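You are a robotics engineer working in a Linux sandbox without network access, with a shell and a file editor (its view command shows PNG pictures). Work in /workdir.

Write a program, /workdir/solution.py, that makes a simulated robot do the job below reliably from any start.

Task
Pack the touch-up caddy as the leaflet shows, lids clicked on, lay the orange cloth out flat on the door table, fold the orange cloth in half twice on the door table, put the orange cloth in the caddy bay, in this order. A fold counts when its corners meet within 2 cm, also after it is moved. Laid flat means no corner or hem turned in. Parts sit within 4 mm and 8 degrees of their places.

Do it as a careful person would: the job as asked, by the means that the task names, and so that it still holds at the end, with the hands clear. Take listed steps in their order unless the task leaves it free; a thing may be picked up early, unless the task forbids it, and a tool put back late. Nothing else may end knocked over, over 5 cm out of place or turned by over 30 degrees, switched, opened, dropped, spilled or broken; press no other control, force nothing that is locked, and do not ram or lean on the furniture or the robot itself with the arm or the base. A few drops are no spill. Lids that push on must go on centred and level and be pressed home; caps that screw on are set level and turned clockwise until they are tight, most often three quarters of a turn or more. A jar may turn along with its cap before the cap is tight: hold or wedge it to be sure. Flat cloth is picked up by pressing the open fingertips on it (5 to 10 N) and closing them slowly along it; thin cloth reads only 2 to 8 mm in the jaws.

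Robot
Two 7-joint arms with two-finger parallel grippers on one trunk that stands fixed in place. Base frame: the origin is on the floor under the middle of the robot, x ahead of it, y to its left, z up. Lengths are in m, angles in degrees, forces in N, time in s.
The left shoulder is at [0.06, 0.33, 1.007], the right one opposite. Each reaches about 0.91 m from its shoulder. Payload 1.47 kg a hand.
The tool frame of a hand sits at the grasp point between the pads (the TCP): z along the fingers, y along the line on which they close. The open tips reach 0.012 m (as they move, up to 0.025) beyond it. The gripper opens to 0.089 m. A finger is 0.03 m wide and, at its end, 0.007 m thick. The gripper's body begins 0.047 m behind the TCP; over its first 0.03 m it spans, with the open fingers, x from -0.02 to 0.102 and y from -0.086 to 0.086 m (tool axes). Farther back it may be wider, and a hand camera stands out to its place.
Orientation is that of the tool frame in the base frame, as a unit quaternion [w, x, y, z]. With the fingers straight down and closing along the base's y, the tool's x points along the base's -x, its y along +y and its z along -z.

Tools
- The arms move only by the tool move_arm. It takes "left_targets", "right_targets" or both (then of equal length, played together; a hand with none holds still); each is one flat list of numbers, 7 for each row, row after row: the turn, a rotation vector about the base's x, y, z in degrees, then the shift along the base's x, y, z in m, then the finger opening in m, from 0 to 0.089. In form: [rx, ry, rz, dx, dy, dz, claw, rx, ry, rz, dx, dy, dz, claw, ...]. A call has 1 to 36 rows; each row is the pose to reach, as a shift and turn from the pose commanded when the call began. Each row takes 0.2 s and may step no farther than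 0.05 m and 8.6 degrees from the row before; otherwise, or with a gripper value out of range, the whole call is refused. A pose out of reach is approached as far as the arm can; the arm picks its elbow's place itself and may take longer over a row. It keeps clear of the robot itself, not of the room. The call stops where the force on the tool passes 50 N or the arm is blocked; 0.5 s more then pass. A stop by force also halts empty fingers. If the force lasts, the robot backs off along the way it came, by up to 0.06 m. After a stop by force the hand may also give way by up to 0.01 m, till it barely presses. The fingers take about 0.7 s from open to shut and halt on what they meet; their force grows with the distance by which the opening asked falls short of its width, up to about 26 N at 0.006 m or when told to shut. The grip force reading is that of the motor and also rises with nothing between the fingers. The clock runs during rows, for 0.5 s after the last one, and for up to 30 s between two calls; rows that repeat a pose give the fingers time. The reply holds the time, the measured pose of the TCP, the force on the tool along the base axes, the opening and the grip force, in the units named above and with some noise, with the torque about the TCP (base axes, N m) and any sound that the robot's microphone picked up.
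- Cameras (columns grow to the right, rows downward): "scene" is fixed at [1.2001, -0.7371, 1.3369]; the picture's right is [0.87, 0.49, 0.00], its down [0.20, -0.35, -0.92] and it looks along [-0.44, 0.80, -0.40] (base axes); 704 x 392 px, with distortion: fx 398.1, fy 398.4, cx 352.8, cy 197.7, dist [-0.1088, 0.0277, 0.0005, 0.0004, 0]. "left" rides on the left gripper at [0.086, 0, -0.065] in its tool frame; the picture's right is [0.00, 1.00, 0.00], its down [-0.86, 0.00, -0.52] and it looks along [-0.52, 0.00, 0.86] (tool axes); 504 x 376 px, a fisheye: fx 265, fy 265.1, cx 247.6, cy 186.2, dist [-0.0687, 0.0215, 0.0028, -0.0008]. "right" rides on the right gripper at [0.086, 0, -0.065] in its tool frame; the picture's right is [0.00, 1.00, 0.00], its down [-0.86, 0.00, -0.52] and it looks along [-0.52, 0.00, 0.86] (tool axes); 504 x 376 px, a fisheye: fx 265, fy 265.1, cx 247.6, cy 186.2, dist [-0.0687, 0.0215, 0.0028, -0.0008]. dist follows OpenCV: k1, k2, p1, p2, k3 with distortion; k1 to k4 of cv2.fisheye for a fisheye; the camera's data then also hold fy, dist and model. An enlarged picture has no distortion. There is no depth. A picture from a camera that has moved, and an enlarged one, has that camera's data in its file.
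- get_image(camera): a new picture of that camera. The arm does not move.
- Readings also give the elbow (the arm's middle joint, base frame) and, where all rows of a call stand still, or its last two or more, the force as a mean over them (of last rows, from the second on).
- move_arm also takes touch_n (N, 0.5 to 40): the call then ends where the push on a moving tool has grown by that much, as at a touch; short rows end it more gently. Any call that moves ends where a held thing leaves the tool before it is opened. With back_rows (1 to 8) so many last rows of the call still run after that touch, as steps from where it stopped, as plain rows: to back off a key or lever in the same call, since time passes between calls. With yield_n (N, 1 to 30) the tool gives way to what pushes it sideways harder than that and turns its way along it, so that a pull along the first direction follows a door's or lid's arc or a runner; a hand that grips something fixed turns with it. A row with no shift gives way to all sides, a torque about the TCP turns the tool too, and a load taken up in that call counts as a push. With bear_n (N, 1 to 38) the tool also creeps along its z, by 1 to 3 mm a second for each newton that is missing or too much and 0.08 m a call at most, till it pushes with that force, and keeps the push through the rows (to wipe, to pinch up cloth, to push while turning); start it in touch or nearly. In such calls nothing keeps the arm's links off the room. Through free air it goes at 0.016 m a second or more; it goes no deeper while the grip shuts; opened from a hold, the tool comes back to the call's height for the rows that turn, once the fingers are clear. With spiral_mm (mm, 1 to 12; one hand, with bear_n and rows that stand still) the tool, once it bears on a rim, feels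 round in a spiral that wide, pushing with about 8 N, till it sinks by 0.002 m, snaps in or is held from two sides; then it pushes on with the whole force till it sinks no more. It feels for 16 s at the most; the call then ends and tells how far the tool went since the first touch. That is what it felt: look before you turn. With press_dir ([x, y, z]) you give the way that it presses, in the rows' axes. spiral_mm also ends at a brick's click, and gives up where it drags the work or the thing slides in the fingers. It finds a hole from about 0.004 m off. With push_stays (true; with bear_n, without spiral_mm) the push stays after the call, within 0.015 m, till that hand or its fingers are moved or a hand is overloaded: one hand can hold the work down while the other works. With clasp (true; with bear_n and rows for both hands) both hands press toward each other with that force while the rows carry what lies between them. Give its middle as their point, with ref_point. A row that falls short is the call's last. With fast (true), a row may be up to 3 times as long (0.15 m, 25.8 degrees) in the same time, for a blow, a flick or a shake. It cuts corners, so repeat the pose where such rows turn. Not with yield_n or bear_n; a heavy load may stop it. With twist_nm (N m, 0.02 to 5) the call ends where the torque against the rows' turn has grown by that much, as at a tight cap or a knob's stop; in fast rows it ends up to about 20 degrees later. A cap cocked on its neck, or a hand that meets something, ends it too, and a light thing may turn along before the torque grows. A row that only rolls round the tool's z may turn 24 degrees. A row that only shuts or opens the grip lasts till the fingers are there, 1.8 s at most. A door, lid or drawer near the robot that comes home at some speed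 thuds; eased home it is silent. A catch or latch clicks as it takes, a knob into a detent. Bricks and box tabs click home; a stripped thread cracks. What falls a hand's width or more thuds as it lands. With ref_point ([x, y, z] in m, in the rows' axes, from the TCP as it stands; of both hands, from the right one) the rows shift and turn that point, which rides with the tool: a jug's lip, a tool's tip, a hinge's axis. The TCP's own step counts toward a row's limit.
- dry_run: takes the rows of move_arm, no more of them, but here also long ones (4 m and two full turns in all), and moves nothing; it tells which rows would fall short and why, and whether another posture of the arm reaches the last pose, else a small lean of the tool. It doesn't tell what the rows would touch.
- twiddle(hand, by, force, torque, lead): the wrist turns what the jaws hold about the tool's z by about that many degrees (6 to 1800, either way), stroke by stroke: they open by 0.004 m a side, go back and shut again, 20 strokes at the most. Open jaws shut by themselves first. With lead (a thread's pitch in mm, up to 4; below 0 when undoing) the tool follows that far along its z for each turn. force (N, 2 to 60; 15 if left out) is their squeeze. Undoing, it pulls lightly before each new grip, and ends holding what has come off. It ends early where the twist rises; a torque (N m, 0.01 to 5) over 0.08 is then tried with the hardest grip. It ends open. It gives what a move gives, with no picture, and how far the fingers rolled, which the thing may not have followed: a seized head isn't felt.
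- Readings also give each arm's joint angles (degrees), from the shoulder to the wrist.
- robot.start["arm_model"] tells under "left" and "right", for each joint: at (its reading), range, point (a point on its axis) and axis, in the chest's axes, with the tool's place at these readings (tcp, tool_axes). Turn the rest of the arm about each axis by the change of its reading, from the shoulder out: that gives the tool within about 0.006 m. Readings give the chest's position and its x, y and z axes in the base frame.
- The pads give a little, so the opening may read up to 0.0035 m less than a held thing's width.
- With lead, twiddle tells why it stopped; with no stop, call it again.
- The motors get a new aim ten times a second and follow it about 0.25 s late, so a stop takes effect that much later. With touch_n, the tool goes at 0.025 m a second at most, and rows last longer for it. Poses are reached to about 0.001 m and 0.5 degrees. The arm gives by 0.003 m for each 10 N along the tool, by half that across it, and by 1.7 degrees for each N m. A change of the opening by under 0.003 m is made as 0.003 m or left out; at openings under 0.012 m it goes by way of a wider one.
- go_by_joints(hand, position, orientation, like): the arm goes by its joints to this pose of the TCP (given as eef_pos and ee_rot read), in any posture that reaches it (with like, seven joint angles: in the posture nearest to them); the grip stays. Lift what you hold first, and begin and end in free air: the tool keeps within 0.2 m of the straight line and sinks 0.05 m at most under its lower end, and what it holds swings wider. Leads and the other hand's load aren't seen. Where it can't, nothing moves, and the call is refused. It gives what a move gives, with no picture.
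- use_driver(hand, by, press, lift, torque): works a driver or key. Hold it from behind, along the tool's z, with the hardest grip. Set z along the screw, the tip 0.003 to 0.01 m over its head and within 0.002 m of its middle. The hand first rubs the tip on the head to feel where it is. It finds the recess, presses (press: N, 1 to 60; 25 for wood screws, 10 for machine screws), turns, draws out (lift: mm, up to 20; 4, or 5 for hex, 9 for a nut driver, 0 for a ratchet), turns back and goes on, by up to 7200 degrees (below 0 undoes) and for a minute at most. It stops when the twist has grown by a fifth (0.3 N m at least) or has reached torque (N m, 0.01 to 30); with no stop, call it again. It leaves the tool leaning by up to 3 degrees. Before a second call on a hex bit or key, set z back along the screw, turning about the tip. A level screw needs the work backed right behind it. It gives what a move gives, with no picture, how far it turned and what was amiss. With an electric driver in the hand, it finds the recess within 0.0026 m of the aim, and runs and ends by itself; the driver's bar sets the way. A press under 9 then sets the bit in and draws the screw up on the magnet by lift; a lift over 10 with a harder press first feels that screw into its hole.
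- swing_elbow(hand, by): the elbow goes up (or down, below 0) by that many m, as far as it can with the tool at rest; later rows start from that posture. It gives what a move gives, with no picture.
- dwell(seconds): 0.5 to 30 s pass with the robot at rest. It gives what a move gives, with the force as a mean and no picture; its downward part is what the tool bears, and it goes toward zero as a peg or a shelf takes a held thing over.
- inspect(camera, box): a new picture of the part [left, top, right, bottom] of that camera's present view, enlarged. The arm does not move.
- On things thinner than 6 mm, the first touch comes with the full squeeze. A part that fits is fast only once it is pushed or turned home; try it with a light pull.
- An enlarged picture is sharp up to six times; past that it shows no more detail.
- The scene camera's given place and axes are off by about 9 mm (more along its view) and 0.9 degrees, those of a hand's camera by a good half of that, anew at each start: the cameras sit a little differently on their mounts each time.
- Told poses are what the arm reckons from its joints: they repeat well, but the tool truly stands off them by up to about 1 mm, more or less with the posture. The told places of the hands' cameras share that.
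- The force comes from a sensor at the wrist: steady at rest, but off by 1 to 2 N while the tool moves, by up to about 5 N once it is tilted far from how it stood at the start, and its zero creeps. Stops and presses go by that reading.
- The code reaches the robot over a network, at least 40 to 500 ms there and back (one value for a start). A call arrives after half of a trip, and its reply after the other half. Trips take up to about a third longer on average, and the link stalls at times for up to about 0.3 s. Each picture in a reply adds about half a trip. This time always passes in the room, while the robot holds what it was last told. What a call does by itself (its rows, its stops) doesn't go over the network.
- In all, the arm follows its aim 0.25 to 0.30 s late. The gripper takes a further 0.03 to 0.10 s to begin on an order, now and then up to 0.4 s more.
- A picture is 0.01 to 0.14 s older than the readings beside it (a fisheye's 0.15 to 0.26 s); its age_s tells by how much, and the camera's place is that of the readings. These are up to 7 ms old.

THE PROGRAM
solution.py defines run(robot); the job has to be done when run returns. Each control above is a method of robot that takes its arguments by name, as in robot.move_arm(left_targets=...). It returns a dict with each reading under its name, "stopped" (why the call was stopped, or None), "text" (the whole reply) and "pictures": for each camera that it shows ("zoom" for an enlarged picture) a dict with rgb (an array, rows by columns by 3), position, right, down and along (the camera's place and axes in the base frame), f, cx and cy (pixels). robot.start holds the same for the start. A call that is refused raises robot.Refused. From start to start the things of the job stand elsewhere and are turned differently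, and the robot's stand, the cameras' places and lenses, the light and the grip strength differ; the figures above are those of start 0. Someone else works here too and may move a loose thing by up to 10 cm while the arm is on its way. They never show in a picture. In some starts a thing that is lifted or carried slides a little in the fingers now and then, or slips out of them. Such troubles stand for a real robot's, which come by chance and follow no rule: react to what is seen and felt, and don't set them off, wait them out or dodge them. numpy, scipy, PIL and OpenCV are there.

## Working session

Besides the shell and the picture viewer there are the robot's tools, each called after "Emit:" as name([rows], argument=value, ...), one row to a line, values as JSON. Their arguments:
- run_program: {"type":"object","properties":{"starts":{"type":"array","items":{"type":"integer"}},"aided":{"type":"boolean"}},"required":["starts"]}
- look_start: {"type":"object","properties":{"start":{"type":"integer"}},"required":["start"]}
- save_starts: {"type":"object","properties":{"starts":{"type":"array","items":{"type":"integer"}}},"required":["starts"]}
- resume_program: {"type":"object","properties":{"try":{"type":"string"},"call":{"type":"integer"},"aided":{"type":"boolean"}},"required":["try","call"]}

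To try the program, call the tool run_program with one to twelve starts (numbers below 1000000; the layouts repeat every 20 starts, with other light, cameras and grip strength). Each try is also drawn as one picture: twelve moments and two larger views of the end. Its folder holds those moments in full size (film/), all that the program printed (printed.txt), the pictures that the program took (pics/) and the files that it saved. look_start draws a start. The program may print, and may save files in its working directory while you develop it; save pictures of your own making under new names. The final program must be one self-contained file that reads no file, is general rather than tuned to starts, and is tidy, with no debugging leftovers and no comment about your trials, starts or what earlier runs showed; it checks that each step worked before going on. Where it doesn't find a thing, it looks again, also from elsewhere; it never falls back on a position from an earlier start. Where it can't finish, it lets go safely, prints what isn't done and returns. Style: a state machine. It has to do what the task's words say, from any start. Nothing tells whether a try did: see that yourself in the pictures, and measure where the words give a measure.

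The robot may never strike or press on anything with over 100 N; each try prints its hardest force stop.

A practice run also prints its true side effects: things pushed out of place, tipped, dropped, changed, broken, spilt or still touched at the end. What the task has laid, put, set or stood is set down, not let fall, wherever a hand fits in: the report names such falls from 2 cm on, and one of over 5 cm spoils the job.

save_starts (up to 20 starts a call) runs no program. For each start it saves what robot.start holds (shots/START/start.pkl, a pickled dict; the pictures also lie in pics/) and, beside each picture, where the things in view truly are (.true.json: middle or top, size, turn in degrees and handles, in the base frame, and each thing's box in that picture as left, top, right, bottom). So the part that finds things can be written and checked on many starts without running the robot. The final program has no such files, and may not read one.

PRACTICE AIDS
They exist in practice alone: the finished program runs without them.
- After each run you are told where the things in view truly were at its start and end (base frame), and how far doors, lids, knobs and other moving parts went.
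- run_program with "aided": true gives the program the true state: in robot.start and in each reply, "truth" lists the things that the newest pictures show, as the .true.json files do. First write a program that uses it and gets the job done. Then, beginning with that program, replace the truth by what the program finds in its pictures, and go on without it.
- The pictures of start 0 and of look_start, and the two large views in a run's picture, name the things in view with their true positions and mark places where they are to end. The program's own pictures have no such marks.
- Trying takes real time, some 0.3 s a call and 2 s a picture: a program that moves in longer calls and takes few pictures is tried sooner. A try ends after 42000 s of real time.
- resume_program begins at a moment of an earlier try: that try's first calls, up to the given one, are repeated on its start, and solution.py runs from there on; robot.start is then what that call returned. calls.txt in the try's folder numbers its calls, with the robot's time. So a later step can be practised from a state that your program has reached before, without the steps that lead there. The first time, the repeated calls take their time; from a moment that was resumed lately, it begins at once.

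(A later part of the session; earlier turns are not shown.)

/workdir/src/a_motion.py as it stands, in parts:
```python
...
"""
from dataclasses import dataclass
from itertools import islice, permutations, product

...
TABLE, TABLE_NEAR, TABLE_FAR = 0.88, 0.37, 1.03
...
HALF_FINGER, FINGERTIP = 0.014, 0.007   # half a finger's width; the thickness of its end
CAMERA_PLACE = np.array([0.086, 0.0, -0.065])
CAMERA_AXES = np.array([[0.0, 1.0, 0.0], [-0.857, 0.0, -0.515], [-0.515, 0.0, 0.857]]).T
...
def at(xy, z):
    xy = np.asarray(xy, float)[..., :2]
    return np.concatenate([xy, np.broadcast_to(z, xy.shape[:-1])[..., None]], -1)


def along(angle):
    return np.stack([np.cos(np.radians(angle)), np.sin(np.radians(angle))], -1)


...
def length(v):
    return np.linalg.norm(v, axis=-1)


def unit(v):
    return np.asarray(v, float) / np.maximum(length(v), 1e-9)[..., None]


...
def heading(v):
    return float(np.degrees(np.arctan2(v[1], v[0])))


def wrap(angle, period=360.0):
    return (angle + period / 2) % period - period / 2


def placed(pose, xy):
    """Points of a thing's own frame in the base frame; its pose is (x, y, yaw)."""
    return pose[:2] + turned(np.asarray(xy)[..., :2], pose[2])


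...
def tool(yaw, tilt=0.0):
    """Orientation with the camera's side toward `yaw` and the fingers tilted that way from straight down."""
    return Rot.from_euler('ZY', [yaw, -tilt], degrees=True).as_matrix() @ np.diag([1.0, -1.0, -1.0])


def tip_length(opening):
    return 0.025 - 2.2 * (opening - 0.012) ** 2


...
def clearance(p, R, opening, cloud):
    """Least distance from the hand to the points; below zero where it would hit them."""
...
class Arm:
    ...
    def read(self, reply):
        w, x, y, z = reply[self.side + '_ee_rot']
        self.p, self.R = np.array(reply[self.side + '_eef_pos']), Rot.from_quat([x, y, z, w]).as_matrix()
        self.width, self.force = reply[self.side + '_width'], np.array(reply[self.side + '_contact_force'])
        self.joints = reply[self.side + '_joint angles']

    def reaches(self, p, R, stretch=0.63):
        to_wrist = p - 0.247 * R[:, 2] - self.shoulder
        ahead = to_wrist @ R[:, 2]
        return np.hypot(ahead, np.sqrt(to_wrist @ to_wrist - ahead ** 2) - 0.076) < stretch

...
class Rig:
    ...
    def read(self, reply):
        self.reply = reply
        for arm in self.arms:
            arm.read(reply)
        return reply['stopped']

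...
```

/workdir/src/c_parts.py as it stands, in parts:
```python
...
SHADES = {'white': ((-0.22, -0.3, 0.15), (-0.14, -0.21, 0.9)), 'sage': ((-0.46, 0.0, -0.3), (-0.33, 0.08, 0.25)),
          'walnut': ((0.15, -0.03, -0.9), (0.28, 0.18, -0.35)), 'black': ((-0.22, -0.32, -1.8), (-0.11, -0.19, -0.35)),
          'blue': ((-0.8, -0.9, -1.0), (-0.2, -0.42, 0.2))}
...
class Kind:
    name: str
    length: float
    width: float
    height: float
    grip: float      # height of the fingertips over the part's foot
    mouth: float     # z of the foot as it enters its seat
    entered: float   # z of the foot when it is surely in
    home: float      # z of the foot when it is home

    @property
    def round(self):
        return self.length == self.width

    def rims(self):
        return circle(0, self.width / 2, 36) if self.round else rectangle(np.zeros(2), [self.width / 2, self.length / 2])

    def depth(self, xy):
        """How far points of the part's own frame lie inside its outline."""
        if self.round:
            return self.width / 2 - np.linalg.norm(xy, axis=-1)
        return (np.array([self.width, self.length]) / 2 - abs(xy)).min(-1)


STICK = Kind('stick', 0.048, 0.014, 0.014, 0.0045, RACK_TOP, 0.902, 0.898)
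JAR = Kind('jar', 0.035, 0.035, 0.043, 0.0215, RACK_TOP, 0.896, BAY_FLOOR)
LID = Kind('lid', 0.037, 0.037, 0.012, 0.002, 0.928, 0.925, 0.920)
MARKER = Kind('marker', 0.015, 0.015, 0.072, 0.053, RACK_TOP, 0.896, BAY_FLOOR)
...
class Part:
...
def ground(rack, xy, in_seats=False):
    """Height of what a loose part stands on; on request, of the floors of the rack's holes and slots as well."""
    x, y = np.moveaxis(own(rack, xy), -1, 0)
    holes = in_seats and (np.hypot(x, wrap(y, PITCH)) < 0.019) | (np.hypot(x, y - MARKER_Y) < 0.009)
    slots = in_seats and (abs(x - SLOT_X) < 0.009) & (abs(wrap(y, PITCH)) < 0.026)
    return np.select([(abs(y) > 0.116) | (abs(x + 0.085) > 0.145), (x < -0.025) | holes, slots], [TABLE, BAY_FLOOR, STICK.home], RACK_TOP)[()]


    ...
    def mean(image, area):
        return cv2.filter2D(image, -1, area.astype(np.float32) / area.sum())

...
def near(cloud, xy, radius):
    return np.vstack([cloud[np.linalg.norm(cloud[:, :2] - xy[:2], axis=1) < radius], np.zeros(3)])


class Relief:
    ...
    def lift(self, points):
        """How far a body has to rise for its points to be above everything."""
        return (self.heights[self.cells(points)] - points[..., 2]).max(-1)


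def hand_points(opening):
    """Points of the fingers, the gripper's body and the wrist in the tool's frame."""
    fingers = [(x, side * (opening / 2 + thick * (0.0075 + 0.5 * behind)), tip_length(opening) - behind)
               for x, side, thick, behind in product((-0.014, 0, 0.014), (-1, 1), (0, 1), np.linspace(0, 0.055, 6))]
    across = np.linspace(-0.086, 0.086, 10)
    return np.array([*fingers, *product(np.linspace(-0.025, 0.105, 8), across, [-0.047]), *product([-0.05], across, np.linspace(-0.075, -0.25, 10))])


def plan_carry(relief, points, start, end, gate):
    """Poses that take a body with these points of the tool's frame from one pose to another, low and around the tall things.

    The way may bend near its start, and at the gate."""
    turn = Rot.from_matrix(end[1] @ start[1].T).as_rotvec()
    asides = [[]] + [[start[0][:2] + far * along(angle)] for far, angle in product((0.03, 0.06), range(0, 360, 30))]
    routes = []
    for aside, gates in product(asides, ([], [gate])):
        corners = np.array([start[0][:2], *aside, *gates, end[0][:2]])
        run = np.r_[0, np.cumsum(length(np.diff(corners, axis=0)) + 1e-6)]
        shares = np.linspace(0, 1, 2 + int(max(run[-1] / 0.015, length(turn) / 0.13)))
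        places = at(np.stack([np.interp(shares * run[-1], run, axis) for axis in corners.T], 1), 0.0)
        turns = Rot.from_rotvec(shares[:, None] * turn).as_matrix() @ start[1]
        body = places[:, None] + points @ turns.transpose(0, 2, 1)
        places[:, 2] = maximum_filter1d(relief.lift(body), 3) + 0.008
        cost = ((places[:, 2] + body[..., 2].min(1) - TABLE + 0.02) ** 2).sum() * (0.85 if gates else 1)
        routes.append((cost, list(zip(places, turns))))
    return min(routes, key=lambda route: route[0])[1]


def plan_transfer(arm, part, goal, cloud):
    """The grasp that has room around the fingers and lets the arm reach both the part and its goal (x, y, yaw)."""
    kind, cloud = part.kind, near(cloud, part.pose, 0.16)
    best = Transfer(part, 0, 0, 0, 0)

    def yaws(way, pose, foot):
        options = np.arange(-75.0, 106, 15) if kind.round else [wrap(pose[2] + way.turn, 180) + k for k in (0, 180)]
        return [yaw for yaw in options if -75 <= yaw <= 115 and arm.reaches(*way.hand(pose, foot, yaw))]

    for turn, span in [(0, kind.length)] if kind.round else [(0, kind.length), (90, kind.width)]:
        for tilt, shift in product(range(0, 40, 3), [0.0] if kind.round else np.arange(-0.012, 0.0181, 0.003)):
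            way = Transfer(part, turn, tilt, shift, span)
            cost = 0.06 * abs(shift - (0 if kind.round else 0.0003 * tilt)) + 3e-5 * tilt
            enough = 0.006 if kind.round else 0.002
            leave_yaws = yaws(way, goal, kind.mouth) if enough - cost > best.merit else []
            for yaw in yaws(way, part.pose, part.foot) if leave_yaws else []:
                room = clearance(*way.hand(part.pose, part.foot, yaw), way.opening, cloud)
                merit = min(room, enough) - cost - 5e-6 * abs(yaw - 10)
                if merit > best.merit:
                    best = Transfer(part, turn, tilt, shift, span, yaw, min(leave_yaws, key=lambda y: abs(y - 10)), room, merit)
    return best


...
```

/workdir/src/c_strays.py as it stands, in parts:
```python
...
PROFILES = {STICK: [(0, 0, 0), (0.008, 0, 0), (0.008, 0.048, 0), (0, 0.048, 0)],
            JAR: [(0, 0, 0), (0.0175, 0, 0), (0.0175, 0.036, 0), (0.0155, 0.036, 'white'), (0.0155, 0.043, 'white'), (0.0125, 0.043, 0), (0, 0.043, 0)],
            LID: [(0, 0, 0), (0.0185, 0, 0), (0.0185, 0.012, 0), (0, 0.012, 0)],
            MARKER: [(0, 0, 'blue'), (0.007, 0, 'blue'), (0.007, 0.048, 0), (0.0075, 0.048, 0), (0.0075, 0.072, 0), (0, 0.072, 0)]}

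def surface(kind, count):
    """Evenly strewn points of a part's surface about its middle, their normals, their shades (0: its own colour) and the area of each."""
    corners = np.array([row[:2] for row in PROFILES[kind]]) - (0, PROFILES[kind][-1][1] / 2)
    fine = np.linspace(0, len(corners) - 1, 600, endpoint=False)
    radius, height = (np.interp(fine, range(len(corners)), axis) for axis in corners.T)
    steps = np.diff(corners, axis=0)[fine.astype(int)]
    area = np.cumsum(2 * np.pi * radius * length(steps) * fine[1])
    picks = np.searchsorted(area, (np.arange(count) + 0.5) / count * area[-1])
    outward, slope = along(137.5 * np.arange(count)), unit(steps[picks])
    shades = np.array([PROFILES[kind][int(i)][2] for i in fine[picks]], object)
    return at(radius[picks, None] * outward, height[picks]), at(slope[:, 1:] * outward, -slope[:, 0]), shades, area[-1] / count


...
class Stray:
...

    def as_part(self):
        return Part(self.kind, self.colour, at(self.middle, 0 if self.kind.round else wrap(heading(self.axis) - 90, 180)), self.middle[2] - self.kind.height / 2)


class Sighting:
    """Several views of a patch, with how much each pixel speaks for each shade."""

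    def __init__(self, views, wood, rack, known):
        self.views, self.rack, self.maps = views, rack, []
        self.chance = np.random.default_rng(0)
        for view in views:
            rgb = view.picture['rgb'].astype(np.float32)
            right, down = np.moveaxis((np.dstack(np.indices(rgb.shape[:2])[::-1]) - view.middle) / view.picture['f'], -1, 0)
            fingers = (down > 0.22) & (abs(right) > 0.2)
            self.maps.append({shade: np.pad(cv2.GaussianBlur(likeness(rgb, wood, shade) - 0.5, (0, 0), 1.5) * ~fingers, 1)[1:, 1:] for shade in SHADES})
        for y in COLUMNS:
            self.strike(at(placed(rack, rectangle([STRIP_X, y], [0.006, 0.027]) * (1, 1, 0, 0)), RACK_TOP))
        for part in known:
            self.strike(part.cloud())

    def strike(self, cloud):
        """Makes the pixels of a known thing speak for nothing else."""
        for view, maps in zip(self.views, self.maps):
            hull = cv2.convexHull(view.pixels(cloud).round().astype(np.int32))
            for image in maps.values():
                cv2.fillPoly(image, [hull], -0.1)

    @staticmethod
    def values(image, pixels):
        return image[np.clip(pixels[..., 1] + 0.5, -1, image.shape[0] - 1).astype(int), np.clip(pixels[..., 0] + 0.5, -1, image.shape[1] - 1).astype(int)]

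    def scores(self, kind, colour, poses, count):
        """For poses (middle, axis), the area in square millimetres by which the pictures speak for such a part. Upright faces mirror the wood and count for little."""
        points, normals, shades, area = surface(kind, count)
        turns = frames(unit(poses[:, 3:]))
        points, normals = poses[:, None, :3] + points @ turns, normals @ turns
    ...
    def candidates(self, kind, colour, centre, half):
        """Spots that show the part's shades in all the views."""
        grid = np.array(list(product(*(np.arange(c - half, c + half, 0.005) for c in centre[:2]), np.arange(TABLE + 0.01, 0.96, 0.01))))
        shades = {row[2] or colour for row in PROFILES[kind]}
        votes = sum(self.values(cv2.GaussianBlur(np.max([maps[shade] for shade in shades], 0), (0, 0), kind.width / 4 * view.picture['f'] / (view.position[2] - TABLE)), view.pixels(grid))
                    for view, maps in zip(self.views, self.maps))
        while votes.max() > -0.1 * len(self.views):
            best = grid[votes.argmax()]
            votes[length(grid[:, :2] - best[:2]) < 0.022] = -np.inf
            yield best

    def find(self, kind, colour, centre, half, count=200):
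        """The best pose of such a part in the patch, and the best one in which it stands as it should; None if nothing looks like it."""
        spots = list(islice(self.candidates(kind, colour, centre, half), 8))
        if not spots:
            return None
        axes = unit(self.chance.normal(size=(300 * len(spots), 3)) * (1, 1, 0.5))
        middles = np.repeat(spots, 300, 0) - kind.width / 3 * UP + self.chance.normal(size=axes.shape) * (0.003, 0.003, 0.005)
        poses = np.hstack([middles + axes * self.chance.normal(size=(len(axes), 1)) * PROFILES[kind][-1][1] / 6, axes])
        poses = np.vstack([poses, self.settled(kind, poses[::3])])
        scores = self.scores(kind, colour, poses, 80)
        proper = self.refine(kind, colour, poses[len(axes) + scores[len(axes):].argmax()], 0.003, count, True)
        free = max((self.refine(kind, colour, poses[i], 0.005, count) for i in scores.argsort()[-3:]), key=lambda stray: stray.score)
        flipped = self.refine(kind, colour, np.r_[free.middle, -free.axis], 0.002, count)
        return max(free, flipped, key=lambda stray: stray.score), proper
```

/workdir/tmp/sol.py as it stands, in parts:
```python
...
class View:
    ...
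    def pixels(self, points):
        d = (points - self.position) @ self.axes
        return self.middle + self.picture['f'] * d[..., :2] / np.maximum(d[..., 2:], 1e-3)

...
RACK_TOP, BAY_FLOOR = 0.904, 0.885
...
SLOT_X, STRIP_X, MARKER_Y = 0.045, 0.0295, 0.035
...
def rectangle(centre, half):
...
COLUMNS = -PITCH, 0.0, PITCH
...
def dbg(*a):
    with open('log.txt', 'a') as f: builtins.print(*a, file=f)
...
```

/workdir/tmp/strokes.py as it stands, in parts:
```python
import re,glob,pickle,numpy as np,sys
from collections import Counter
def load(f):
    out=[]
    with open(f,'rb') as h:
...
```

```bash
cd /workdir; grep -h "thumb" runs/028_start*/log.txt runs/023_start*/log.txt | cut -c1-110 | sed 's/  */ /g' | awk '{print}' | sort | awk 'NR%2==0' | head -40; grep -h "peck" runs/028_start*/log.txt | cut -c1-26 | sort | uniq -c; grep -c "PUT BACK" runs/028_start*/log.txt runs/023_start*/log.txt | tr '\n' ' '; grep -h "nudge" runs/02[38]_start*/log.txt | head
```

```text
 thumb 16 [ 0.122 -0.945 1.362] [-3.2 -1.7 14.8] []
 thumb 16 [ 0.269 -0.414 2.309] [ 0.2 -1.2 14.2] []
 thumb 16 [ 0.308 -0.325 1.835] [-2.9 -0.9 15.4] []
 thumb 16 [ 0.341 -0.121 1.99 ] [-2.1 -0.6 14. ] []
 thumb 16 [ 0.501 -0.025 3.009] [-1.1 0. 15.7] []
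 thumb 16 [ 0.697 -0.525 1.89 ] [-3.3 -2.6 14.3] []
 thumb 16 [ 0.913 -0.325 2.109] [-2.2 -1.1 14.5] []
 thumb 16 [ 1.205 -0.473 2.835] [-2.5 -1.7 15.5] []
 thumb 16 [-0.032 0.541 0.89 ] [-2.7 -2.8 14.2] ['heard: snap']
 thumb 16 [0.009 0.06 1.962] [-2.9 -1.5 14.9] []
 thumb 16 [0.27 0.754 2.29 ] [-0.1 0.1 13.8] []
 thumb 16 [0.367 0.522 2.035] [-2.8 -1.2 14.5] []
 thumb 16 [0.526 0.42 1.635] [-5.3 -2.2 15.3] []
 thumb 16 [0.57 0.384 1.909] [-2.4 -0.6 14.5] []
 thumb 16 [0.706 0.374 2.009] [-0.6 -0.5 14.1] []
 thumb 16 [0.831 0.148 1.535] [-1.6 -1.6 13.9] ['heard: snap']
 thumb 16 [0.923 0.376 0.309] [-1.6 -1. 12.7] ['heard: snap']
 thumb 16 [0.966 0.374 2.035] [-2.7 -1.7 15.5] []
 thumb 27 [ 0.226 -0.18 1.535] [-9. -3.8 23.9] []
 thumb 27 [ 0.46 -0.098 2.39 ] [-2.1 -1.5 21.5] ['heard: snap']
 thumb 27 [ 0.678 -0.21 1.809] [-2.8 -2.1 22.5] []
 thumb 27 [ 0.722 -0.545 0.862] [-3.6 -2.6 22.2] ['heard: snap']
 thumb 27 [ 0.813 -0.225 1.109] [-2. -1.8 21.7] ['heard: snap']
 thumb 27 [ 0.97 -0.046 1.49 ] [-2.5 -2.3 20.8] ['heard: snap']
 thumb 27 [ 1.393 -0.019 1.735] [-4.2 -2.5 22.6] []
 thumb 27 [0.108 1.175 0.635] [-5.4 -1.7 22.2] ['heard: snap']
 thumb 27 [0.489 0.239 2.109] [-3.9 -2.3 23.4] []
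 thumb 27 [0.641 0.579 0.99 ] [-3.8 -2.3 20.4] ['heard: snap']
 thumb 27 [0.892 1.013 1.252] [-3.8 -2.2 19.7] ['heard: snap']
 thumb 27 [0.906 0.174 0.809] [-2.3 -2.2 20.8] ['heard: snap']
 thumb 27 [1.07 0.284 1.709] [-1.5 -0.9 21.9] []
 thumb 27 [1.315 0.177 2.19 ] [-2.3 -2.3 21.8] []
 thumb 38 [ 0.678 -0.21 1.009] [-2.6 -2.4 24.9] ['heard: snap']
 thumb 38 [ 0.97 -0.416 0.809] [-4.5 -2.8 26. ] ['heard: snap']
 thumb 38 [ 1.697 -0.825 1.59 ] [-3.3 -3.1 23.3] []
 thumb 38 [0.589 0.539 2.109] [-3.8 -2.6 26.1] []
 thumb 38 [0.615 0.577 2.09 ] [-2.7 -3.1 25.1] []
 thumb 38 [1.01 0.587 1.59 ] [-2.7 -3.5 23.6] ['heard: snap']
 thumb 38 [1.193 0.181 0.735] [-6.1 -3.3 27.2] ['heard: snap']
      9    peck [ 0.55  -0.953] [ 
      2    peck [ 0.55  -0.953] [-
     11    peck [ 1.089 -1.677] [ 
     11    peck [ 1.867 -0.717] [ 
      4    peck [-0.105 -1.997] [ 
      7    peck [-0.105 -1.997] [-
      4    peck [-0.55   0.953] [ 
     21    peck [-0.55   0.953] [-
      1    peck [-0.55  -0.953] [ 
     15    peck [-0.55  -0.953] [-
     11    peck [-1.089  1.677] [-
      1    peck [-1.1  0. ] [ -0.5
      2    peck [-1.1  0. ] [ -0.8
      1    peck [-1.1  0. ] [-0.19
      1    peck [-1.1  0. ] [-0.37
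      1    peck [-1.1  0. ] [-0.45
      1    peck [-1.1  0. ] [-0.61
      1    peck [-1.1  0. ] [-0.78
      1    peck [-1.1  0. ] [-0.88
      1    peck [-1.1  0. ] [-0.91
      1    peck [-1.1  0. ] [-0.94
      1    peck [-1.1  0. ] [-1.03
      1    peck [-1.1  0. ] [-1.07
      1    peck [-1.1  0. ] [-1.11
      1    peck [-1.1  0. ] [-1.17
      1    peck [-1.1  0. ] [-1.38
      1    peck [-1.1  0. ] [-1.42
      1    peck [-1.1  0. ] [-1.48
      1    peck [-1.1  0. ] [-1.50
      1    peck [-1.1  0. ] [-1.51
      1    peck [-1.1  0. ] [-1.74
     11    peck [-1.259 -1.554] [-
     11    peck [-1.867  0.717] [-
     11    peck [-1.932 -0.518] [-
      1    peck [0. 0.] [  0.005  
      1    peck [0. 0.] [  0.014  
      1    peck [0. 0.] [  0.046  
      1    peck [0. 0.] [  0.064  
      1    peck [0. 0.] [  0.122  
      1    peck [0. 0.] [  0.173  
      1    peck [0. 0.] [  0.194  
      1    peck [0. 0.] [  0.27   
      1    peck [0. 0.] [  0.275  
      1    peck [0. 0.] [  0.28   
      1    peck [0. 0.] [  0.355  
      1    peck [0. 0.] [  0.56   
      1    peck [0. 0.] [  0.828  
      1    peck [0. 0.] [ -0.01   
      1    peck [0. 0.] [ -0.017  
      1    peck [0. 0.] [ -0.071  
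      1    peck [0. 0.] [ -0.325  
      1    peck [0. 0.] [ -0.347  
      1    peck [0. 0.] [ -0.446  
      1    peck [0. 0.] [ -0.469  
      1    peck [0. 0.] [ -0.629  
      1    peck [0. 0.] [ 0.003  0
      1    peck [0. 0.] [ 0.024  0
      1    peck [0. 0.] [ 0.03   0
      1    peck [0. 0.] [ 0.053 -0
      1    peck [0. 0.] [ 0.054 -0
      1    peck [0. 0.] [ 0.098  0
      1    peck [0. 0.] [ 0.109  0
      1    peck [0. 0.] [ 0.109 -0
      1    peck [0. 0.] [ 0.129 -0
      1    peck [0. 0.] [ 0.145 -0
      1    peck [0. 0.] [ 0.157 -0
      1    peck [0. 0.] [ 0.162  0
      1    peck [0. 0.] [ 0.164  0
      1    peck [0. 0.] [ 0.177 -0
      1    peck [0. 0.] [ 0.2   -0
      1    peck [0. 0.] [ 0.218  0
      1    peck [0. 0.] [ 0.253  0
      1    peck [0. 0.] [ 0.282  0
      1    peck [0. 0.] [ 0.295  0
      1    peck [0. 0.] [ 0.325 -0
      1    peck [0. 0.] [ 0.367 -0
      1    peck [0. 0.] [ 0.417  0
      1    peck [0. 0.] [ 0.434  0
      1    peck [0. 0.] [ 0.453 -0
      1    peck [0. 0.] [ 0.529 -0
      1    peck [0. 0.] [ 0.541 -0
      1    peck [0. 0.] [ 0.544  0
      1    peck [0. 0.] [ 0.562 -0
      1    peck [0. 0.] [ 0.592  0
      1    peck [0. 0.] [ 0.652  0
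      1    peck [0. 0.] [ 0.977 -0
      1    peck [0. 0.] [-0.002 -0
      1    peck [0. 0.] [-0.046 -0
      1    peck [0. 0.] [-0.07   0
      1    peck [0. 0.] [-0.078  0
      1    peck [0. 0.] [-0.105 -0
      1    peck [0. 0.] [-0.137 -0
      1    peck [0. 0.] [-0.145  0
      1    peck [0. 0.] [-0.15   0
      1    peck [0. 0.] [-0.16  -0
      1    peck [0. 0.] [-0.181 -0
      1    peck [0. 0.] [-0.186  0
      1    peck [0. 0.] [-0.218  0
      1    peck [0. 0.] [-0.227 -0
      1    peck [0. 0.] [-0.24   0
      1    peck [0. 0.] [-0.242  0
      1    peck [0. 0.] [-0.253  0
      1    peck [0. 0.] [-0.287  0
      1    peck [0. 0.] [-0.294  0
      1    peck [0. 0.] [-0.313 -0
      1    peck [0. 0.] [-0.317 -0
      1    peck [0. 0.] [-0.48   0
      1    peck [0. 0.] [-0.502  0
      1    peck [0. 0.] [-0.514 -0
      1    peck [0. 0.] [-0.544  0
      1    peck [0. 0.] [-0.598  0
      1    peck [0. 0.] [-0.675  0
      1    peck [0. 0.] [-0.782  0
      1    peck [0. 0.] [-0.947 -0
      1    peck [0. 0.] [-1.288  0
      1    peck [0. 0.] [0.024 0.5
      1    peck [0. 0.] [0.195 0.1
      1    peck [0. 0.] [0.254 1.1
      1    peck [0. 0.] [0.717 0.1
      5    peck [0.105 1.997] [ 0.
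      6    peck [0.105 1.997] [-0.
      1    peck [0.55  0.953] [  0
     16    peck [0.55  0.953] [ 0.
      1    peck [0.55  0.953] [ 1.
      6    peck [0.55  0.953] [-0.
      1    peck [0.55  0.953] [0.2
      2    peck [0.55  0.953] [0.4
      1    peck [0.55  0.953] [0.5
      1    peck [1.1 0. ] [  0.803
      1    peck [1.1 0. ] [ 0.248 
      1    peck [1.1 0. ] [ 0.477 
      1    peck [1.1 0. ] [ 0.498 
      1    peck [1.1 0. ] [ 0.555 
      1    peck [1.1 0. ] [ 0.644 
      1    peck [1.1 0. ] [ 0.654 
      1    peck [1.1 0. ] [ 0.664 
      1    peck [1.1 0. ] [ 0.715 
      1    peck [1.1 0. ] [ 0.835 
      1    peck [1.1 0. ] [ 0.862 
      1    peck [1.1 0. ] [ 0.913 
      1    peck [1.1 0. ] [ 1.013 
      1    peck [1.1 0. ] [ 1.058 
      1    peck [1.1 0. ] [ 1.134 
      1    peck [1.1 0. ] [ 1.156 
      1    peck [1.1 0. ] [ 1.159 
      1    peck [1.1 0. ] [ 1.186 
      1    peck [1.1 0. ] [ 1.212 
      1    peck [1.1 0. ] [ 1.225 
      1    peck [1.1 0. ] [ 1.318 
      1    peck [1.1 0. ] [ 1.327 
      1    peck [1.1 0. ] [ 1.388 
      1    peck [1.1 0. ] [ 1.613 
      1    peck [1.1 0. ] [ 1.631 
      1    peck [1.1 0. ] [ 1.678 
      1    peck [1.1 0. ] [ 1.706 
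      1    peck [1.1 0. ] [ 1.735 
      1    peck [1.1 0. ] [ 1.817 
      1    peck [1.1 0. ] [ 1.821 
      1    peck [1.1 0. ] [ 1.883 
      1    peck [1.1 0. ] [1.001 0
      1    peck [1.1 0. ] [1.129 1
      3    peck [1.259 1.554] [ 0.
      3    peck [1.259 1.554] [ 1.
      1    peck [1.259 1.554] [ 2.
      1    peck [1.259 1.554] [-0.
      1    peck [1.259 1.554] [0.7
      1    peck [1.259 1.554] [1.5
      1    peck [1.259 1.554] [1.6
      1    peck [1.932 0.518] [ 0.
      3    peck [1.932 0.518] [ 1.
      5    peck [1.932 0.518] [ 2.
      1    peck [1.932 0.518] [ 3.
      1    peck [1.932 0.518] [2.4
runs/028_start41/log.txt:6 runs/028_start42/log.txt:0 runs/028_start43/log.txt:0 runs/028_start44/log.txt:2 runs/028_start45/log.txt:1 runs/028_start47/log.txt:1 runs/028_start49/log.txt:0 runs/028_start51/log.txt:0 runs/028_start53/log.txt:0 runs/028_start56/log.txt:1 runs/028_start57/log.txt:0 runs/028_start58/log.txt:1 runs/023_start21/log.txt:2 runs/023_start22/log.txt:1 runs/023_start23/log.txt:2 runs/023_start25/log.txt:0 runs/023_start26/log.txt:1 runs/023_start29/log.txt:1 runs/023_start30/log.txt:0 runs/023_start32/log.txt:3 runs/023_start35/log.txt:0 runs/023_start37/log.txt:6 runs/023_start39/log.txt:0 runs/023_start40/log.txt:6    nudge [-0.008 -0.013  0.   ] [ 0.451 -0.084 -0.083] [-0.3  0.1  1.1]
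   nudged [ -6.749 -12.584   0.117] [-0.2  0.8  2.3]
   nudge [-0.007  0.013  0.   ] [ 0.931 -0.131  0.424] [-0.9  0.3  0.6]
   nudged [-7.069 13.369  0.324] [ 0.1 -0.6  2.5]
   nudge [-0.013 -0.008  0.   ] [ 0.462 -0.571  0.161] [-0.4 -0.6 -0.1]
   nudged [-12.438  -7.271   0.261] [0.8 0.2 3.1]
   nudge [-0.008 -0.013  0.   ] [ 0.749 -0.038  0.017] [ 0.1 -0.2  0.6]
   nudged [ -7.351 -12.438  -0.083] [0.6 0.7 3.1]
   nudge [-0.007  0.013  0.   ] [ 0.171 -0.015 -0.457] [-0.1  0.   0.7]
   nudged [-7.129 12.285 -0.657] [ 1.  -0.9  3.3]
```

```bash
cd /workdir; for d in runs/028_start*/ runs/023_start*/; do echo -n "$(basename $d): "; grep -h "thumb\|== lid" $d/log.txt | sed 's/[][]/ /g' | awk '/==/{printf " |"; next}{printf " %s/%.0f%s", $2, $8, /snap/?"*":""}'; echo; done; for s in 41 44 47 56 58; do echo "--- $s"; grep -B22 "PUT BACK" runs/028_start$s/log.txt | grep -v "rack\|elbow\|->" | grep "==\|   at\|held\|PUT\|CARRY\|peck \[0. 0" | cut -c1-130 | head -8; done
```

```text
028_start41: 
028_start42:  | | 16/15 27/22*
028_start43:  | | 16/15 27/24 38/27 38/28 | | 16/14 27/21* | | 16/13*
028_start44:  | | | | | | |
028_start45:  | | | 16/14 27/20* | | | 16/9 27/9 38/8 38/8 | | |
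028_start47:  | | | | | 16/14 27/23 38/27 38/26
028_start49:  | 16/16 27/23* | 16/15 27/22* | 16/15 27/24*
028_start51:  | 16/15 27/23* | | 16/14*
028_start53:  | 16/14 27/21 38/23 38/22 | | | | | |
028_start56:  | | | | | |
028_start57: 
028_start58:  | | 16/14* | 16/15 27/22 38/24* | 16/14 27/22*
023_start21: 
023_start22: 
023_start23:  | 16/16 27/24* | 16/16 27/24* | 16/15 27/22*
023_start25:  | 16/15 27/24* | 16/14 27/22 38/26* | 16/14 27/20*
023_start26: 
023_start29: 
023_start30:  | 16/14 27/22* | 16/13* | 16/14*
023_start32: 
023_start35:  | 16/14* | 16/14 27/22* | 16/13*
023_start37:  | 16/15* | 16/13* | 16/14 27/21*
023_start39:  | 16/14 27/23 38/27* | 16/14 27/22* | 16/14 27/22 38/25 38/26
023_start40:  | 16/15* | 16/14 27/22 38/25* | 16/14 27/21*
--- 41
== stick walnut 120.8
   at [0.59  0.613 0.281] room 0.0092 90 39 0.012 90.28055480692231 ([0.59, 0.612, 0.892], 90.0, 0)
   held False 0.0144 [-0.007  0.102  0.168] [-0.1  0.   0.2]
   peck [0. 0.] [ 0.529 -0.579  0.103] 0.0144 ['row 3 (left hand): TOUCH']
   PUT BACK 0.0144
== jar sage 256.2
   at [ 0.587  0.67  -0.005] room 0.0144 0 6 0.0 15.0 ([0.588, 0.67, 0.906], 96.0, 0)
   held False 0.0344 [-0.12   0.446 -1.269] [-0.5  0.1  0. ]
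--- 44
== jar white 187.7
   at [0.472 0.748 0.015] room 0.0067 0 0 0.0 15.0 ([0.47, 0.748, 0.906], 90.0, 0)
   held False 0.0348 [0.187 1.033 0.964] [ 0.6 -0.1  0.2]
   peck [0. 0.] [-0.675  0.246 10.602] 0.0348 ['row 3 (left hand): TOUCH']
   PUT BACK 0.0344
== jar white 275.7
   at [0.473 0.745 0.357] room 0.0039 0 6 0.0 15.0 ([0.472, 0.745, 0.906], 95.0, 0)
   held False 0.0344 [-0.04   0.128  0.331] [ 0.2 -0.1  0.3]
--- 47
== stick sage 123.5
   at [ 0.64   0.682 -1.419] room 0.0056 0 12 0.003 -1.4194034407279332 ([0.641, 0.682, 0.911], 89.0, 0)
   held False 0.0481 [-0.364 -0.775 -3.176] [ 0.  -0.4  0.3]
   peck [0. 0.] [ 0.162  0.365 -0.095] 0.0481 ['row 3 (left hand): TOUCH']
   PUT BACK 0.0481
--- 56
== lid black 274.8
   at [0.555 0.764 0.001] room 0.0064 0 24 0.0 90.0 ([0.555, 0.764, 0.891], 87.0, 0)
   held False 0.0369 [ 0.434  0.197 -0.277] [0.3 0.1 1.9]
   peck [0. 0.] [-0.078  0.329  0.144] 0.0369 ['row 4 (left hand): TOUCH']
   PUT BACK 0.0369
--- 58
== jar sage 119.6
   at [ 0.471  0.611 -0.014] room 0.0073 0 3 0.0 0.0 ([0.47, 0.612, 0.906], 90.0, 0)
   held False 0.0348 [-0.298  0.337  0.664] [ 0.2 -0.3  0.3]
   peck [0. 0.] [ -0.01    0.169 -18.692] 0.0348 []
== jar walnut 141.5
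   at [ 0.471  0.679 -0.04 ] room 0.0069 0 12 0.0 0.0 ([0.47, 0.68, 0.906], 90.0, 0)
   held False 0.0348 [-1.153  0.171  0.274] [ 0.3 -0.2  0.4]
   peck [0. 0.] [  0.355  -0.27  -18.705] 0.0348 []
```

```bash
cd /workdir; for r in 023_start39 028_start43 028_start47 028_start53; do echo "--- $r"; grep "thumb\|== lid\|seated\|   at" runs/$r/log.txt | sed -n '/== lid/,$p' | grep -B6 -A1 "thumb 38" | cut -c1-120 | sed 's/  */ /g' | tail -9; ls runs/$r | tr '\n' ' ' | cut -c1-200; done; grep -n "bear_n" runs/023_start39/calls.txt | tail -5 | cut -c1-300
```

```text
--- 023_start39
 thumb 27 [1.134 0.316 1.109] [-1.4 -2.4 21.9] ['heard: snap']
 seated [-1.224 -0.429] -0.0034878700522540385
== lid black 234.3
 at [ 0.53 0.612 -0.003] room 0.0105 0 12 0.0 90.0 ([0.53, 0.612, 0.891], 90.0, 0)
 thumb 16 [0.615 0.377 2.09 ] [-0.8 -0.4 13.6] []
 thumb 27 [1.315 0.177 2.19 ] [-2.3 -2.3 21.8] []
 thumb 38 [0.615 0.577 2.09 ] [-2.7 -3.1 25.1] []
 thumb 38 [0.715 0.077 2.09 ] [-3.5 -3.2 25.7] []
 seated [-2.016 1.345] -0.21078787044764624
calls.txt film film.png log.txt pics printed.txt see00.png see01.png see02.png see03.png see04.png see05.png see06.png see07.png see08.png see09.png see10.png see11.png solution.py 
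--- 028_start43
== lid black 221.3
 at [ 0.53 0.612 -0.001] room 0.0070 0 0 0.0 -60.0 ([0.53, 0.612, 0.891], 90.0, 0)
== lid black 246.3
 at [ 0.595 0.614 -0.002] room 0.0065 0 24 0.0 -15.0 ([0.595, 0.614, 0.891], 135.0, 0)
 thumb 16 [0.526 0.42 1.635] [-5.3 -2.2 15.3] []
 thumb 27 [ 0.226 -0.18 1.535] [-9. -3.8 23.9] []
 thumb 38 [0.526 0.52 1.835] [-9.3 -3.9 27.4] []
 thumb 38 [1.126 0.42 1.935] [-9.7 -3.9 28.4] []
 seated [-0.462 0.011] -0.12046408095730499
calls.txt drops.pkl film film.png joints.txt log.txt outlines.pkl pics printed.txt see00.png see01.png see02.png see03.png see04.png see05.png see06.png see07.png see08.png see09.png see10.png see11.p
--- 028_start47
== lid black 426.8
 at [ 0.53 0.681 -0.001] room 0.0063 0 39 0.0 -75.0 ([0.53, 0.68, 0.891], 90.0, 0)
== lid black 453.3
 at [ 0.608 0.613 -0.002] room 0.0013 0 21 0.0 -15.0 ([0.609, 0.612, 0.891], 154.0, 0)
 thumb 16 [-0.711 0.739 2.109] [-3. -2.4 14.3] []
 thumb 27 [0.489 0.239 2.109] [-3.9 -2.3 23.4] []
 thumb 38 [0.589 0.739 2.309] [-4.9 -3.2 26.9] []
 thumb 38 [0.589 0.539 2.109] [-3.8 -2.6 26.1] []
 seated [-0.632 -1.399] 0.8618763430597909
calls.txt drops.pkl film film.png joints.txt log.txt outlines.pkl pics printed.txt see00.png see01.png see02.png see03.png see04.png see05.png see06.png see07.png see08.png see09.png see10.png see11.p
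--- 028_start53
== lid black 362.1
 at [ 0.531 0.747 -0. ] room 0.0102 0 12 0.0 60.0 ([0.53, 0.748, 0.891], 90.0, 0)
 thumb 16 [ 0.697 -0.525 1.89 ] [-3.3 -2.6 14.3] []
 thumb 27 [ 0.897 -0.725 1.89 ] [-2.2 -2.7 21.2] []
 thumb 38 [ 1.697 -0.825 1.59 ] [-3.3 -3.1 23.3] []
 thumb 38 [ 1.697 -0.225 1.69 ] [-3. -3.1 22.5] []
 seated [-1.515 0.257] 0.025253891903460612
calls.txt drops.pkl film film.png joints.txt log.txt outlines.pkl pics printed.txt see00.png see01.png see02.png see03.png see04.png see05.png see06.png see07.png see08.png see09.png see10.png see11.p
```

```bash
cd /workdir; grep "==\|   at\|PUT\|CARRY\|LANDED\|SLIP\|peck \[0. 0\|seated" runs/028_start41/log.txt | sed 's/  */ /g' | cut -c1-125 | head -64; echo; grep -A12 "== lid black 274.8" runs/028_start56/log.txt | sed 's/  */ /g' | cut -c1-120 | head -3;  grep "LANDED\|SLIP" runs/028_start56/log.txt | cut -c1-120
```

```text
== stick white 33.6
 at [0.59 0.681 0.388] room 0.0043 0 6 0.003 0.3882557405446363 ([0.59, 0.68, 0.892], 90.0, 0)
 LANDED white wax stick [0.647, 0.628, 0.911] 79.0 0 [0.904, 0.918]
== stick white 60.9
 at [ 0.647 0.629 -11.182] room 0.0051 0 6 0.003 -11.182156692250246 ([0.647, 0.628, 0.911], 79.0, 0)
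 peck [0. 0.] [0.024 0.55 0.001] 0.048 ['row 3 (left hand): TOUCH']
 seated [-0.974 0.37 ] -0.18351418111498674
== stick sage 85.7
 at [ 0.62 0.719 -2.022] room 0.0030 0 12 -0.009 -2.0222167052505995 ([0.62, 0.719, 0.892], -92.0, 0)
 LANDED sage wax stick [0.655, 0.687, 0.905] -107.0 33 [0.885, 0.925]
== stick walnut 120.8
 at [0.59 0.613 0.281] room 0.0092 90 39 0.012 90.28055480692231 ([0.59, 0.612, 0.892], 90.0, 0)
 peck [0. 0.] [ 0.529 -0.579 0.103] 0.0144 ['row 3 (left hand): TOUCH']
 PUT BACK 0.0144
== stick walnut 192.9
 at [0.59 0.612 0.782] room 0.0020 0 21 -0.003 0.7819362107832291 ([0.591, 0.612, 0.892], 90.0, 0)
== stick walnut 206.8
 at [0.591 0.613 0.449] room 0.0127 90 39 0.003 90.44855625373248 ([0.591, 0.612, 0.892], 90.0, 0)
 peck [0. 0.] [-0.502 0.349 -4.338] 0.0144 []
 seated [0.244 0.179] 0.1391310934797474
== jar sage 226.8
 at [0.476 0.614 0.023] room 0.0068 0 6 0.0 15.0 ([0.476, 0.613, 0.906], 90.0, 0)
 LANDED sage touch-up jar [0.588, 0.67, 0.906] 96.0 0 [0.885, 0.928]
== jar sage 256.2
 at [ 0.587 0.67 -0.005] room 0.0144 0 6 0.0 15.0 ([0.588, 0.67, 0.906], 96.0, 0)
 peck [0. 0.] [-0.317 -0.585 12.81 ] 0.0344 ['row 3 (left hand): TOUCH']
 PUT BACK 0.0344
== jar sage 320.9
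 at [0.589 0.669 0.019] room 0.0113 0 6 0.0 15.0 ([0.589, 0.669, 0.906], 93.0, 0)
 peck [0. 0.] [-0.514 -0.428 13.97 ] 0.0344 ['row 3 (left hand): TOUCH']
 PUT BACK 0.0344
== jar sage 386.1
 at [0.588 0.67 0.393] room 0.0102 0 6 0.0 15.0 ([0.589, 0.669, 0.906], 94.0, 0)
 peck [0. 0.] [-0.782 0.761 13.523] 0.0344 ['row 4 (left hand): TOUCH']
 PUT BACK 0.0344
== jar sage 451.6
 at [0.588 0.67 0.005] room 0.0104 0 6 0.0 15.0 ([0.589, 0.67, 0.906], 94.0, 0)
 peck [0. 0.] [ 0.177 -0.15 14.414] 0.0344 ['row 4 (left hand): TOUCH']
 PUT BACK 0.0344
== jar sage 519.5
 at [ 0.591 0.67 -0.005] room 0.0103 0 6 0.0 15.0 ([0.59, 0.67, 0.906], 94.0, 0)
 peck [0. 0.] [-0.947 -0.367 13.491] 0.0344 ['row 4 (left hand): TOUCH']
 PUT BACK 0.0344
== jar walnut 585.1
 at [0.484 0.683 0.03 ] room 0.0089 0 15 0.0 0.0 ([0.486, 0.682, 0.906], 90.0, 0)
 peck [0. 0.] [-0.186 0.274 -2.336] 0.0348 ['row 5 (left hand): TOUCH']
 seated [-0.56 -0.145] -0.3497173451633273
== jar white 614.6
 at [0.486 0.75 2.729] room 0.0062 0 0 0.0 15.0 ([0.485, 0.75, 0.906], 90.0, 0)
 LANDED white touch-up jar [0.518, 0.735, 0.903] 22.0 90 [0.878, 0.927]

== lid black 274.8
 at [0.555 0.764 0.001] room 0.0064 0 24 0.0 90.0 ([0.555, 0.764, 0.891], 87.0, 0)
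 held False 0.0369 [ 0.434 0.197 -0.277] [0.3 0.1 1.9]
   LANDED walnut wax stick [0.618, 0.672, 0.892] 90.0 0 [0.885, 0.899]
   LANDED sage wax stick [0.687, 0.693, 0.911] 96.0 0 [0.904, 0.918]
   LANDED sage touch-up jar [0.589, 0.676, 0.903] 90.0 90 [0.884, 0.921]
   LANDED walnut touch-up jar [0.504, 0.73, 0.902] 3.0 90 [0.882, 0.923]
   LANDED white touch-up jar [0.609, 0.607, 0.906] 96.0 0 [0.885, 0.928]
```

```bash
cd /workdir; cp -r src src_031; python - <<'E'
import re
def sub(path, old, new, count=1):
    s=open(path).read(); assert s.count(old)>=1, (path, old[:60]); open(path,'w').write(s.replace(old,new,count))

# ---- motion: angles()
sub('src/a_motion.py', "from dataclasses import dataclass\n", "from collections import Counter\nfrom dataclasses import dataclass\n")
sub('src/a_motion.py', "def tip_length(opening):", '''def angles(R):
    """Yaw and tilt of the left hand; the yaw runs through the range that its wrist has at the caddy."""
    yaw = wrap(heading(R[:, 1]) + 90 - WRIST_MIDDLE) + WRIST_MIDDLE
    return np.array([yaw, heading((-R[2, 2], R[:2, 2] @ along(yaw)))])


def tip_length(opening):''')
sub('src/a_motion.py', "CAMERA_PLACE =", "WRIST_MIDDLE = 35\nCAMERA_PLACE =")

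# ---- carry by yaw and tilt
s=open('src/c_parts.py').read()
a=s.index('def plan_carry'); b=s.index('def plan_transfer')
s=s[:a]+'''def plan_carry(relief, points, start, end, gate, margin):
    """Poses that take a body with these points of the tool's frame from one pose to another, low and around the tall things.

    The way may bend near its start, and at the gate. The hand does its turning where it is the least tilted."""
    first, change = angles(start[1]), angles(end[1]) - angles(start[1])
    asides = [[]] + [[start[0][:2] + far * along(angle)] for far, angle in product((0.03, 0.06), range(0, 360, 30))]
    routes = []
    for aside, gates in product(asides, ([], [gate])):
        corners = np.array([start[0][:2], *aside, *gates, end[0][:2]])
        run = np.r_[0, np.cumsum(length(np.diff(corners, axis=0)) + 1e-6)]
        shares = np.linspace(0, 1, 2 + int(max(run[-1] / 0.015, abs(change * (1, 2)).max() / 7.5)))
        places = at(np.stack([np.interp(shares * run[-1], run, axis) for axis in corners.T], 1), 0.0)
        turns = np.array([tool(*first + change * (share, share ** 2 if change[1] > 0 else share * (2 - share))) for share in shares])
        body = places[:, None] + points @ turns.transpose(0, 2, 1)
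        places[:, 2] = maximum_filter1d(relief.lift(body), 3) + margin
        cost = ((places[:, 2] + body[..., 2].min(1) - TABLE + 0.02) ** 2).mean() * (run[-1] + 0.015) * (0.85 if gates else 1)
        routes.append((cost, list(zip(places, turns))))
    return min(routes, key=lambda route: route[0])[1]


def plan_set_down(arm, relief, rack, load, opening, tilt):
    """The pose that has a held part, given by points of the tool's frame, on open ground in the bay or else beside the caddy; or None."""
    grid = np.array(list(product(np.arange(-0.205, -0.04, 0.01), np.arange(-0.085, 0.22, 0.01))))
    spots, floors = placed(rack, grid), ground(rack, placed(rack, grid))
    best = -np.inf, None
    for yaw in range(-60, 121, 15):
        R = tool(yaw, tilt)
        part = load @ R.T
        foot = at(part.mean(0), part[:, 2].min())
        places = at(spots, floors) - foot
        room = sum(np.cumprod([relief.lift(at(spots[:, None] + part[::3, :2] - foot[:2] + margin * unit(part[::3, :2] - foot[:2]), floors[:, None])) < 0.001
                               for margin in (0, 0.008, 0.016, 0.024, 0.032)], 0))
        fits = (room > 1) & (relief.lift(places[:, None] + hand_points(opening) @ R.T) < -0.0005)
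        merits = room - 12 * length(places - arm.p) - 2.0 * (floors < BAY_FLOOR) - abs(yaw - angles(arm.R)[0]) / 150
        for i in np.flatnonzero(fits & (merits > best[0])):
            if merits[i] > best[0] and arm.reaches(places[i], R, 0.615):
                best = merits[i], (places[i], R)
    return best[1]


'''+s[b:]
open('src/c_parts.py','w').write(s)

# ---- strays
s=open('src/c_strays.py').read()
a=s.index('    def as_part(self):'); b=s.index('class Sighting')
s=s[:a]+'''    @property
    def slant(self):
        """By how many degrees it differs from standing as it should."""
        rise = np.degrees(np.arcsin(self.axis[2]))
        return 90 - rise if self.kind.round else abs(rise)

    def as_part(self):
        """The part itself if it stands as it should, else the box in which it lies."""
        kind, cloud = self.kind, self.cloud()
        if self.slant > 30:
            kind = Kind(kind.name, np.ptp(cloud[:, :2] @ along(heading(self.axis))), kind.width, np.ptp(cloud[:, 2]), 0.0045, 0, 0, 0)
        return Part(kind, self.colour, at(self.middle, 0 if kind.round else wrap(heading(self.axis) - 90, 180)), self.middle[2] - kind.height / 2)


'''+s[b:]
a=s.index('        for y in COLUMNS:\n            self.strike'); b=s.index('    @staticmethod')
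s=s[:a]+'''        for y in COLUMNS:
            self.strike(at(placed(rack, rectangle([STRIP_X, y], [0.006, 0.027])), RACK_TOP), SHADES)
        for part in known:
            self.strike(part.cloud(), shades_of(part.kind, part.colour))

    def strike(self, cloud, shades):
        """Makes the pixels of a known thing speak neither for its shades nor against others, which it may hide."""
        for view, maps in zip(self.views, self.maps):
            hull = cv2.convexHull(view.pixels(cloud).round().astype(np.int32))
            for shade, image in maps.items():
                area = cv2.fillPoly(np.zeros(image.shape, np.uint8), [hull], 1) > 0
                image[area] = -0.1 if shade in shades else np.maximum(image[area], -0.1)

'''+s[b:]
s=s.replace('''        shades = {row[2] or colour for row in PROFILES[kind]}
        votes = sum(self.values(cv2.GaussianBlur(np.max([maps[shade] for shade in shades], 0), (0, 0), kind.width / 4 * view.picture['f'] / (view.position[2] - TABLE)), view.pixels(grid))
                    for view, maps in zip(self.views, self.maps))
''','''        votes = 0
        for view, maps in zip(self.views, self.maps):
            image = np.max([maps[shade] for shade in shades_of(kind, colour)], 0)
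            votes = votes + self.values(cv2.GaussianBlur(image, (0, 0), kind.width / 4 * view.picture['f'] / (view.position[2] - TABLE)), view.pixels(grid))
''')
s=s.replace('''

def surface(kind, count):''','''
SURE = {STICK: 200, JAR: 350, LID: 150, MARKER: 150}   # least score of a part that is really there
SETTLES = {STICK: 24, JAR: 16, LID: 24, MARKER: 2}     # greatest slant from which a part settles as it should when it is let go


def shades_of(kind, colour):
    return {row[2] or colour for row in PROFILES[kind]}


def surface(kind, count):''').replace(")]}\n\nSURE", ")]}\nSURE")
s=s.replace('''        """The best pose of such a part in the patch, and the best one in which it stands as it should; None if nothing looks like it."""''','''        """Such a part in the patch, or None. Of poses that fit about equally well, one in which it stands as it should comes first."""''')
s=s.replace('''        return max(free, flipped, key=lambda stray: stray.score), proper''','''        best = max(free, flipped, key=lambda stray: stray.score)
        best.axis = -best.axis if kind is LID and best.axis[2] < 0 else best.axis
        dbg('    find', kind.name, colour, *[(round(s.score), s.middle, round(s.slant)) for s in (best, proper)])  #dbg
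        best = proper if proper.score > 0.88 * best.score else best
        return best if best.score > SURE[kind] else None


@dataclass
class Hold:
    """A grasp of a stray part, and the tilt of the hand with which it is to be set down."""

    p: np.ndarray
    R: np.ndarray
    span: float
    opening: float
    axis: np.ndarray   # of the part, once the jaws have lined it up
    last_tilt: float


def jaw_ways(stray, yaw):
    """How level jaws close on a part: its lined-up axis, the span, the opening, the points that they may touch and the change of tilt that rights it; or None."""
    kind, long, closing = stray.kind, PROFILES[stray.kind][-1][1], at(along(yaw + 90), 0)
    skew = stray.axis @ closing
    if abs(skew) < 0.52:
        axis = unit(stray.axis - skew * closing)
        pitch = heading((axis[:2] @ along(yaw), axis[2]))
        line = np.outer(np.arange(0.001 - long / 2, long / 2 - 0.007 * (kind is JAR), 0.002), axis)
        return axis, kind.width, kind.width + 0.012 + long * abs(skew), line, wrap(90 - pitch) if kind.round else wrap(-pitch, 180)
    if abs(skew) > 0.985:
        return np.sign(skew) * closing, long, long + 0.012, np.outer(np.arange(-0.005, 0.006, 0.002), at(along(yaw), 0)), 0.0 if kind is STICK else None
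    return None


def holds_of(stray, chance):
    """(cost, hold) for all grasps of a stray part. Those that right it cost least, then those that turn it half the way, then those that only move it."""
    offsets = np.array(list(product(np.arange(-0.04, 0.041, 0.004), np.arange(-0.032, 0.025, 0.004))))
    for yaw in wrap(heading(stray.axis) + np.arange(0, 360, 15) - WRIST_MIDDLE) + WRIST_MIDDLE:
        way = jaw_ways(stray, yaw) if abs(yaw - WRIST_MIDDLE) < 160 else None
        for tilt in range(-24, 73, 6) if way else ():
            axis, span, opening, line, turn = way
            last, cost = tilt, 200.0
            if turn is not None:
                wanted = np.clip(tilt + turn - np.sign(turn) * min(abs(turn), SETTLES[stray.kind] / 2), -24, 72)
                short = abs(tilt + turn - wanted)
                if short <= SETTLES[stray.kind] or abs(turn) > 135 and 85 < abs(wanted - tilt) < 95:
                    last, cost = wanted, 0.4 * short
            cost += 700 * (opening - span) + 0.3 * max(last - 45, 0) + 0.2 * max(-tilt - 6, 0) + 0.05 * abs(tilt) + 0.02 * abs(yaw - WRIST_MIDDLE) + chance.normal()
            R = tool(yaw, tilt)
            tips = at(offsets[:, :1] * along(yaw), offsets[:, 1])
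            x, _, z = np.moveaxis((line - tips[:, None]) @ R, -1, 0)
            touching = (abs(x) < HALF_FINGER - 0.001) & (z < -0.002) & (z > -0.028)
            for tip, touched in zip(tips, touching):
                if touched.sum() >= 4:
                    hold = Hold(stray.middle + tip - tip_length(span) * R[:, 2], R, span, opening, axis, last)
                    yield cost - 1.2 * min(touched.sum(), 9) + 150 * length(line[touched].mean(0)) + 100 * length(tip), hold


def plan_hold(arm, stray, rack, cloud, chance):
    """The best grasp of a stray part for which the hand has room, when it takes the part and when it sets it down; or None."""
    body = stray.cloud()
    cloud = np.vstack([near(cloud, stray.middle, 0.2), body])
    for _, hold in sorted(holds_of(stray, chance), key=lambda choice: choice[0]):
        hand, last = hand_points(hold.opening), tool(0, hold.last_tilt)[2]
        points = hold.p + hand @ hold.R.T
        if ((points[:, 2] > ground(rack, points) + 0.0015).all() and arm.reaches(hold.p, hold.R)
                and (hand @ last).min() > ((body - hold.p) @ hold.R @ last).min() + 0.002 and clearance(hold.p, hold.R, hold.opening, cloud) > 0.0015):
            return hold
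    return None''')
open('src/c_strays.py','w').write(s)
E
sed -n '/^def holds_of/,$p' src/c_strays.py | head -5; grep -n "def hand_points" -B1 -A2 src/c_parts.py
```

```text
def holds_of(stray, chance):
    """(cost, hold) for all grasps of a stray part. Those that right it cost least, then those that turn it half the way, then those that only move it."""
    offsets = np.array(list(product(np.arange(-0.04, 0.041, 0.004), np.arange(-0.032, 0.025, 0.004))))
    for yaw in wrap(heading(stray.axis) + np.arange(0, 360, 15) - WRIST_MIDDLE) + WRIST_MIDDLE:
        way = jaw_ways(stray, yaw) if abs(yaw - WRIST_MIDDLE) < 160 else None
183-
184:def hand_points(opening):
185-    """Points of the fingers, the gripper's body and the wrist in the tool's frame."""
186-    fingers = [(x, side * (opening / 2 + thick * (0.0075 + 0.5 * behind)), tip_length(opening) - behind)
```

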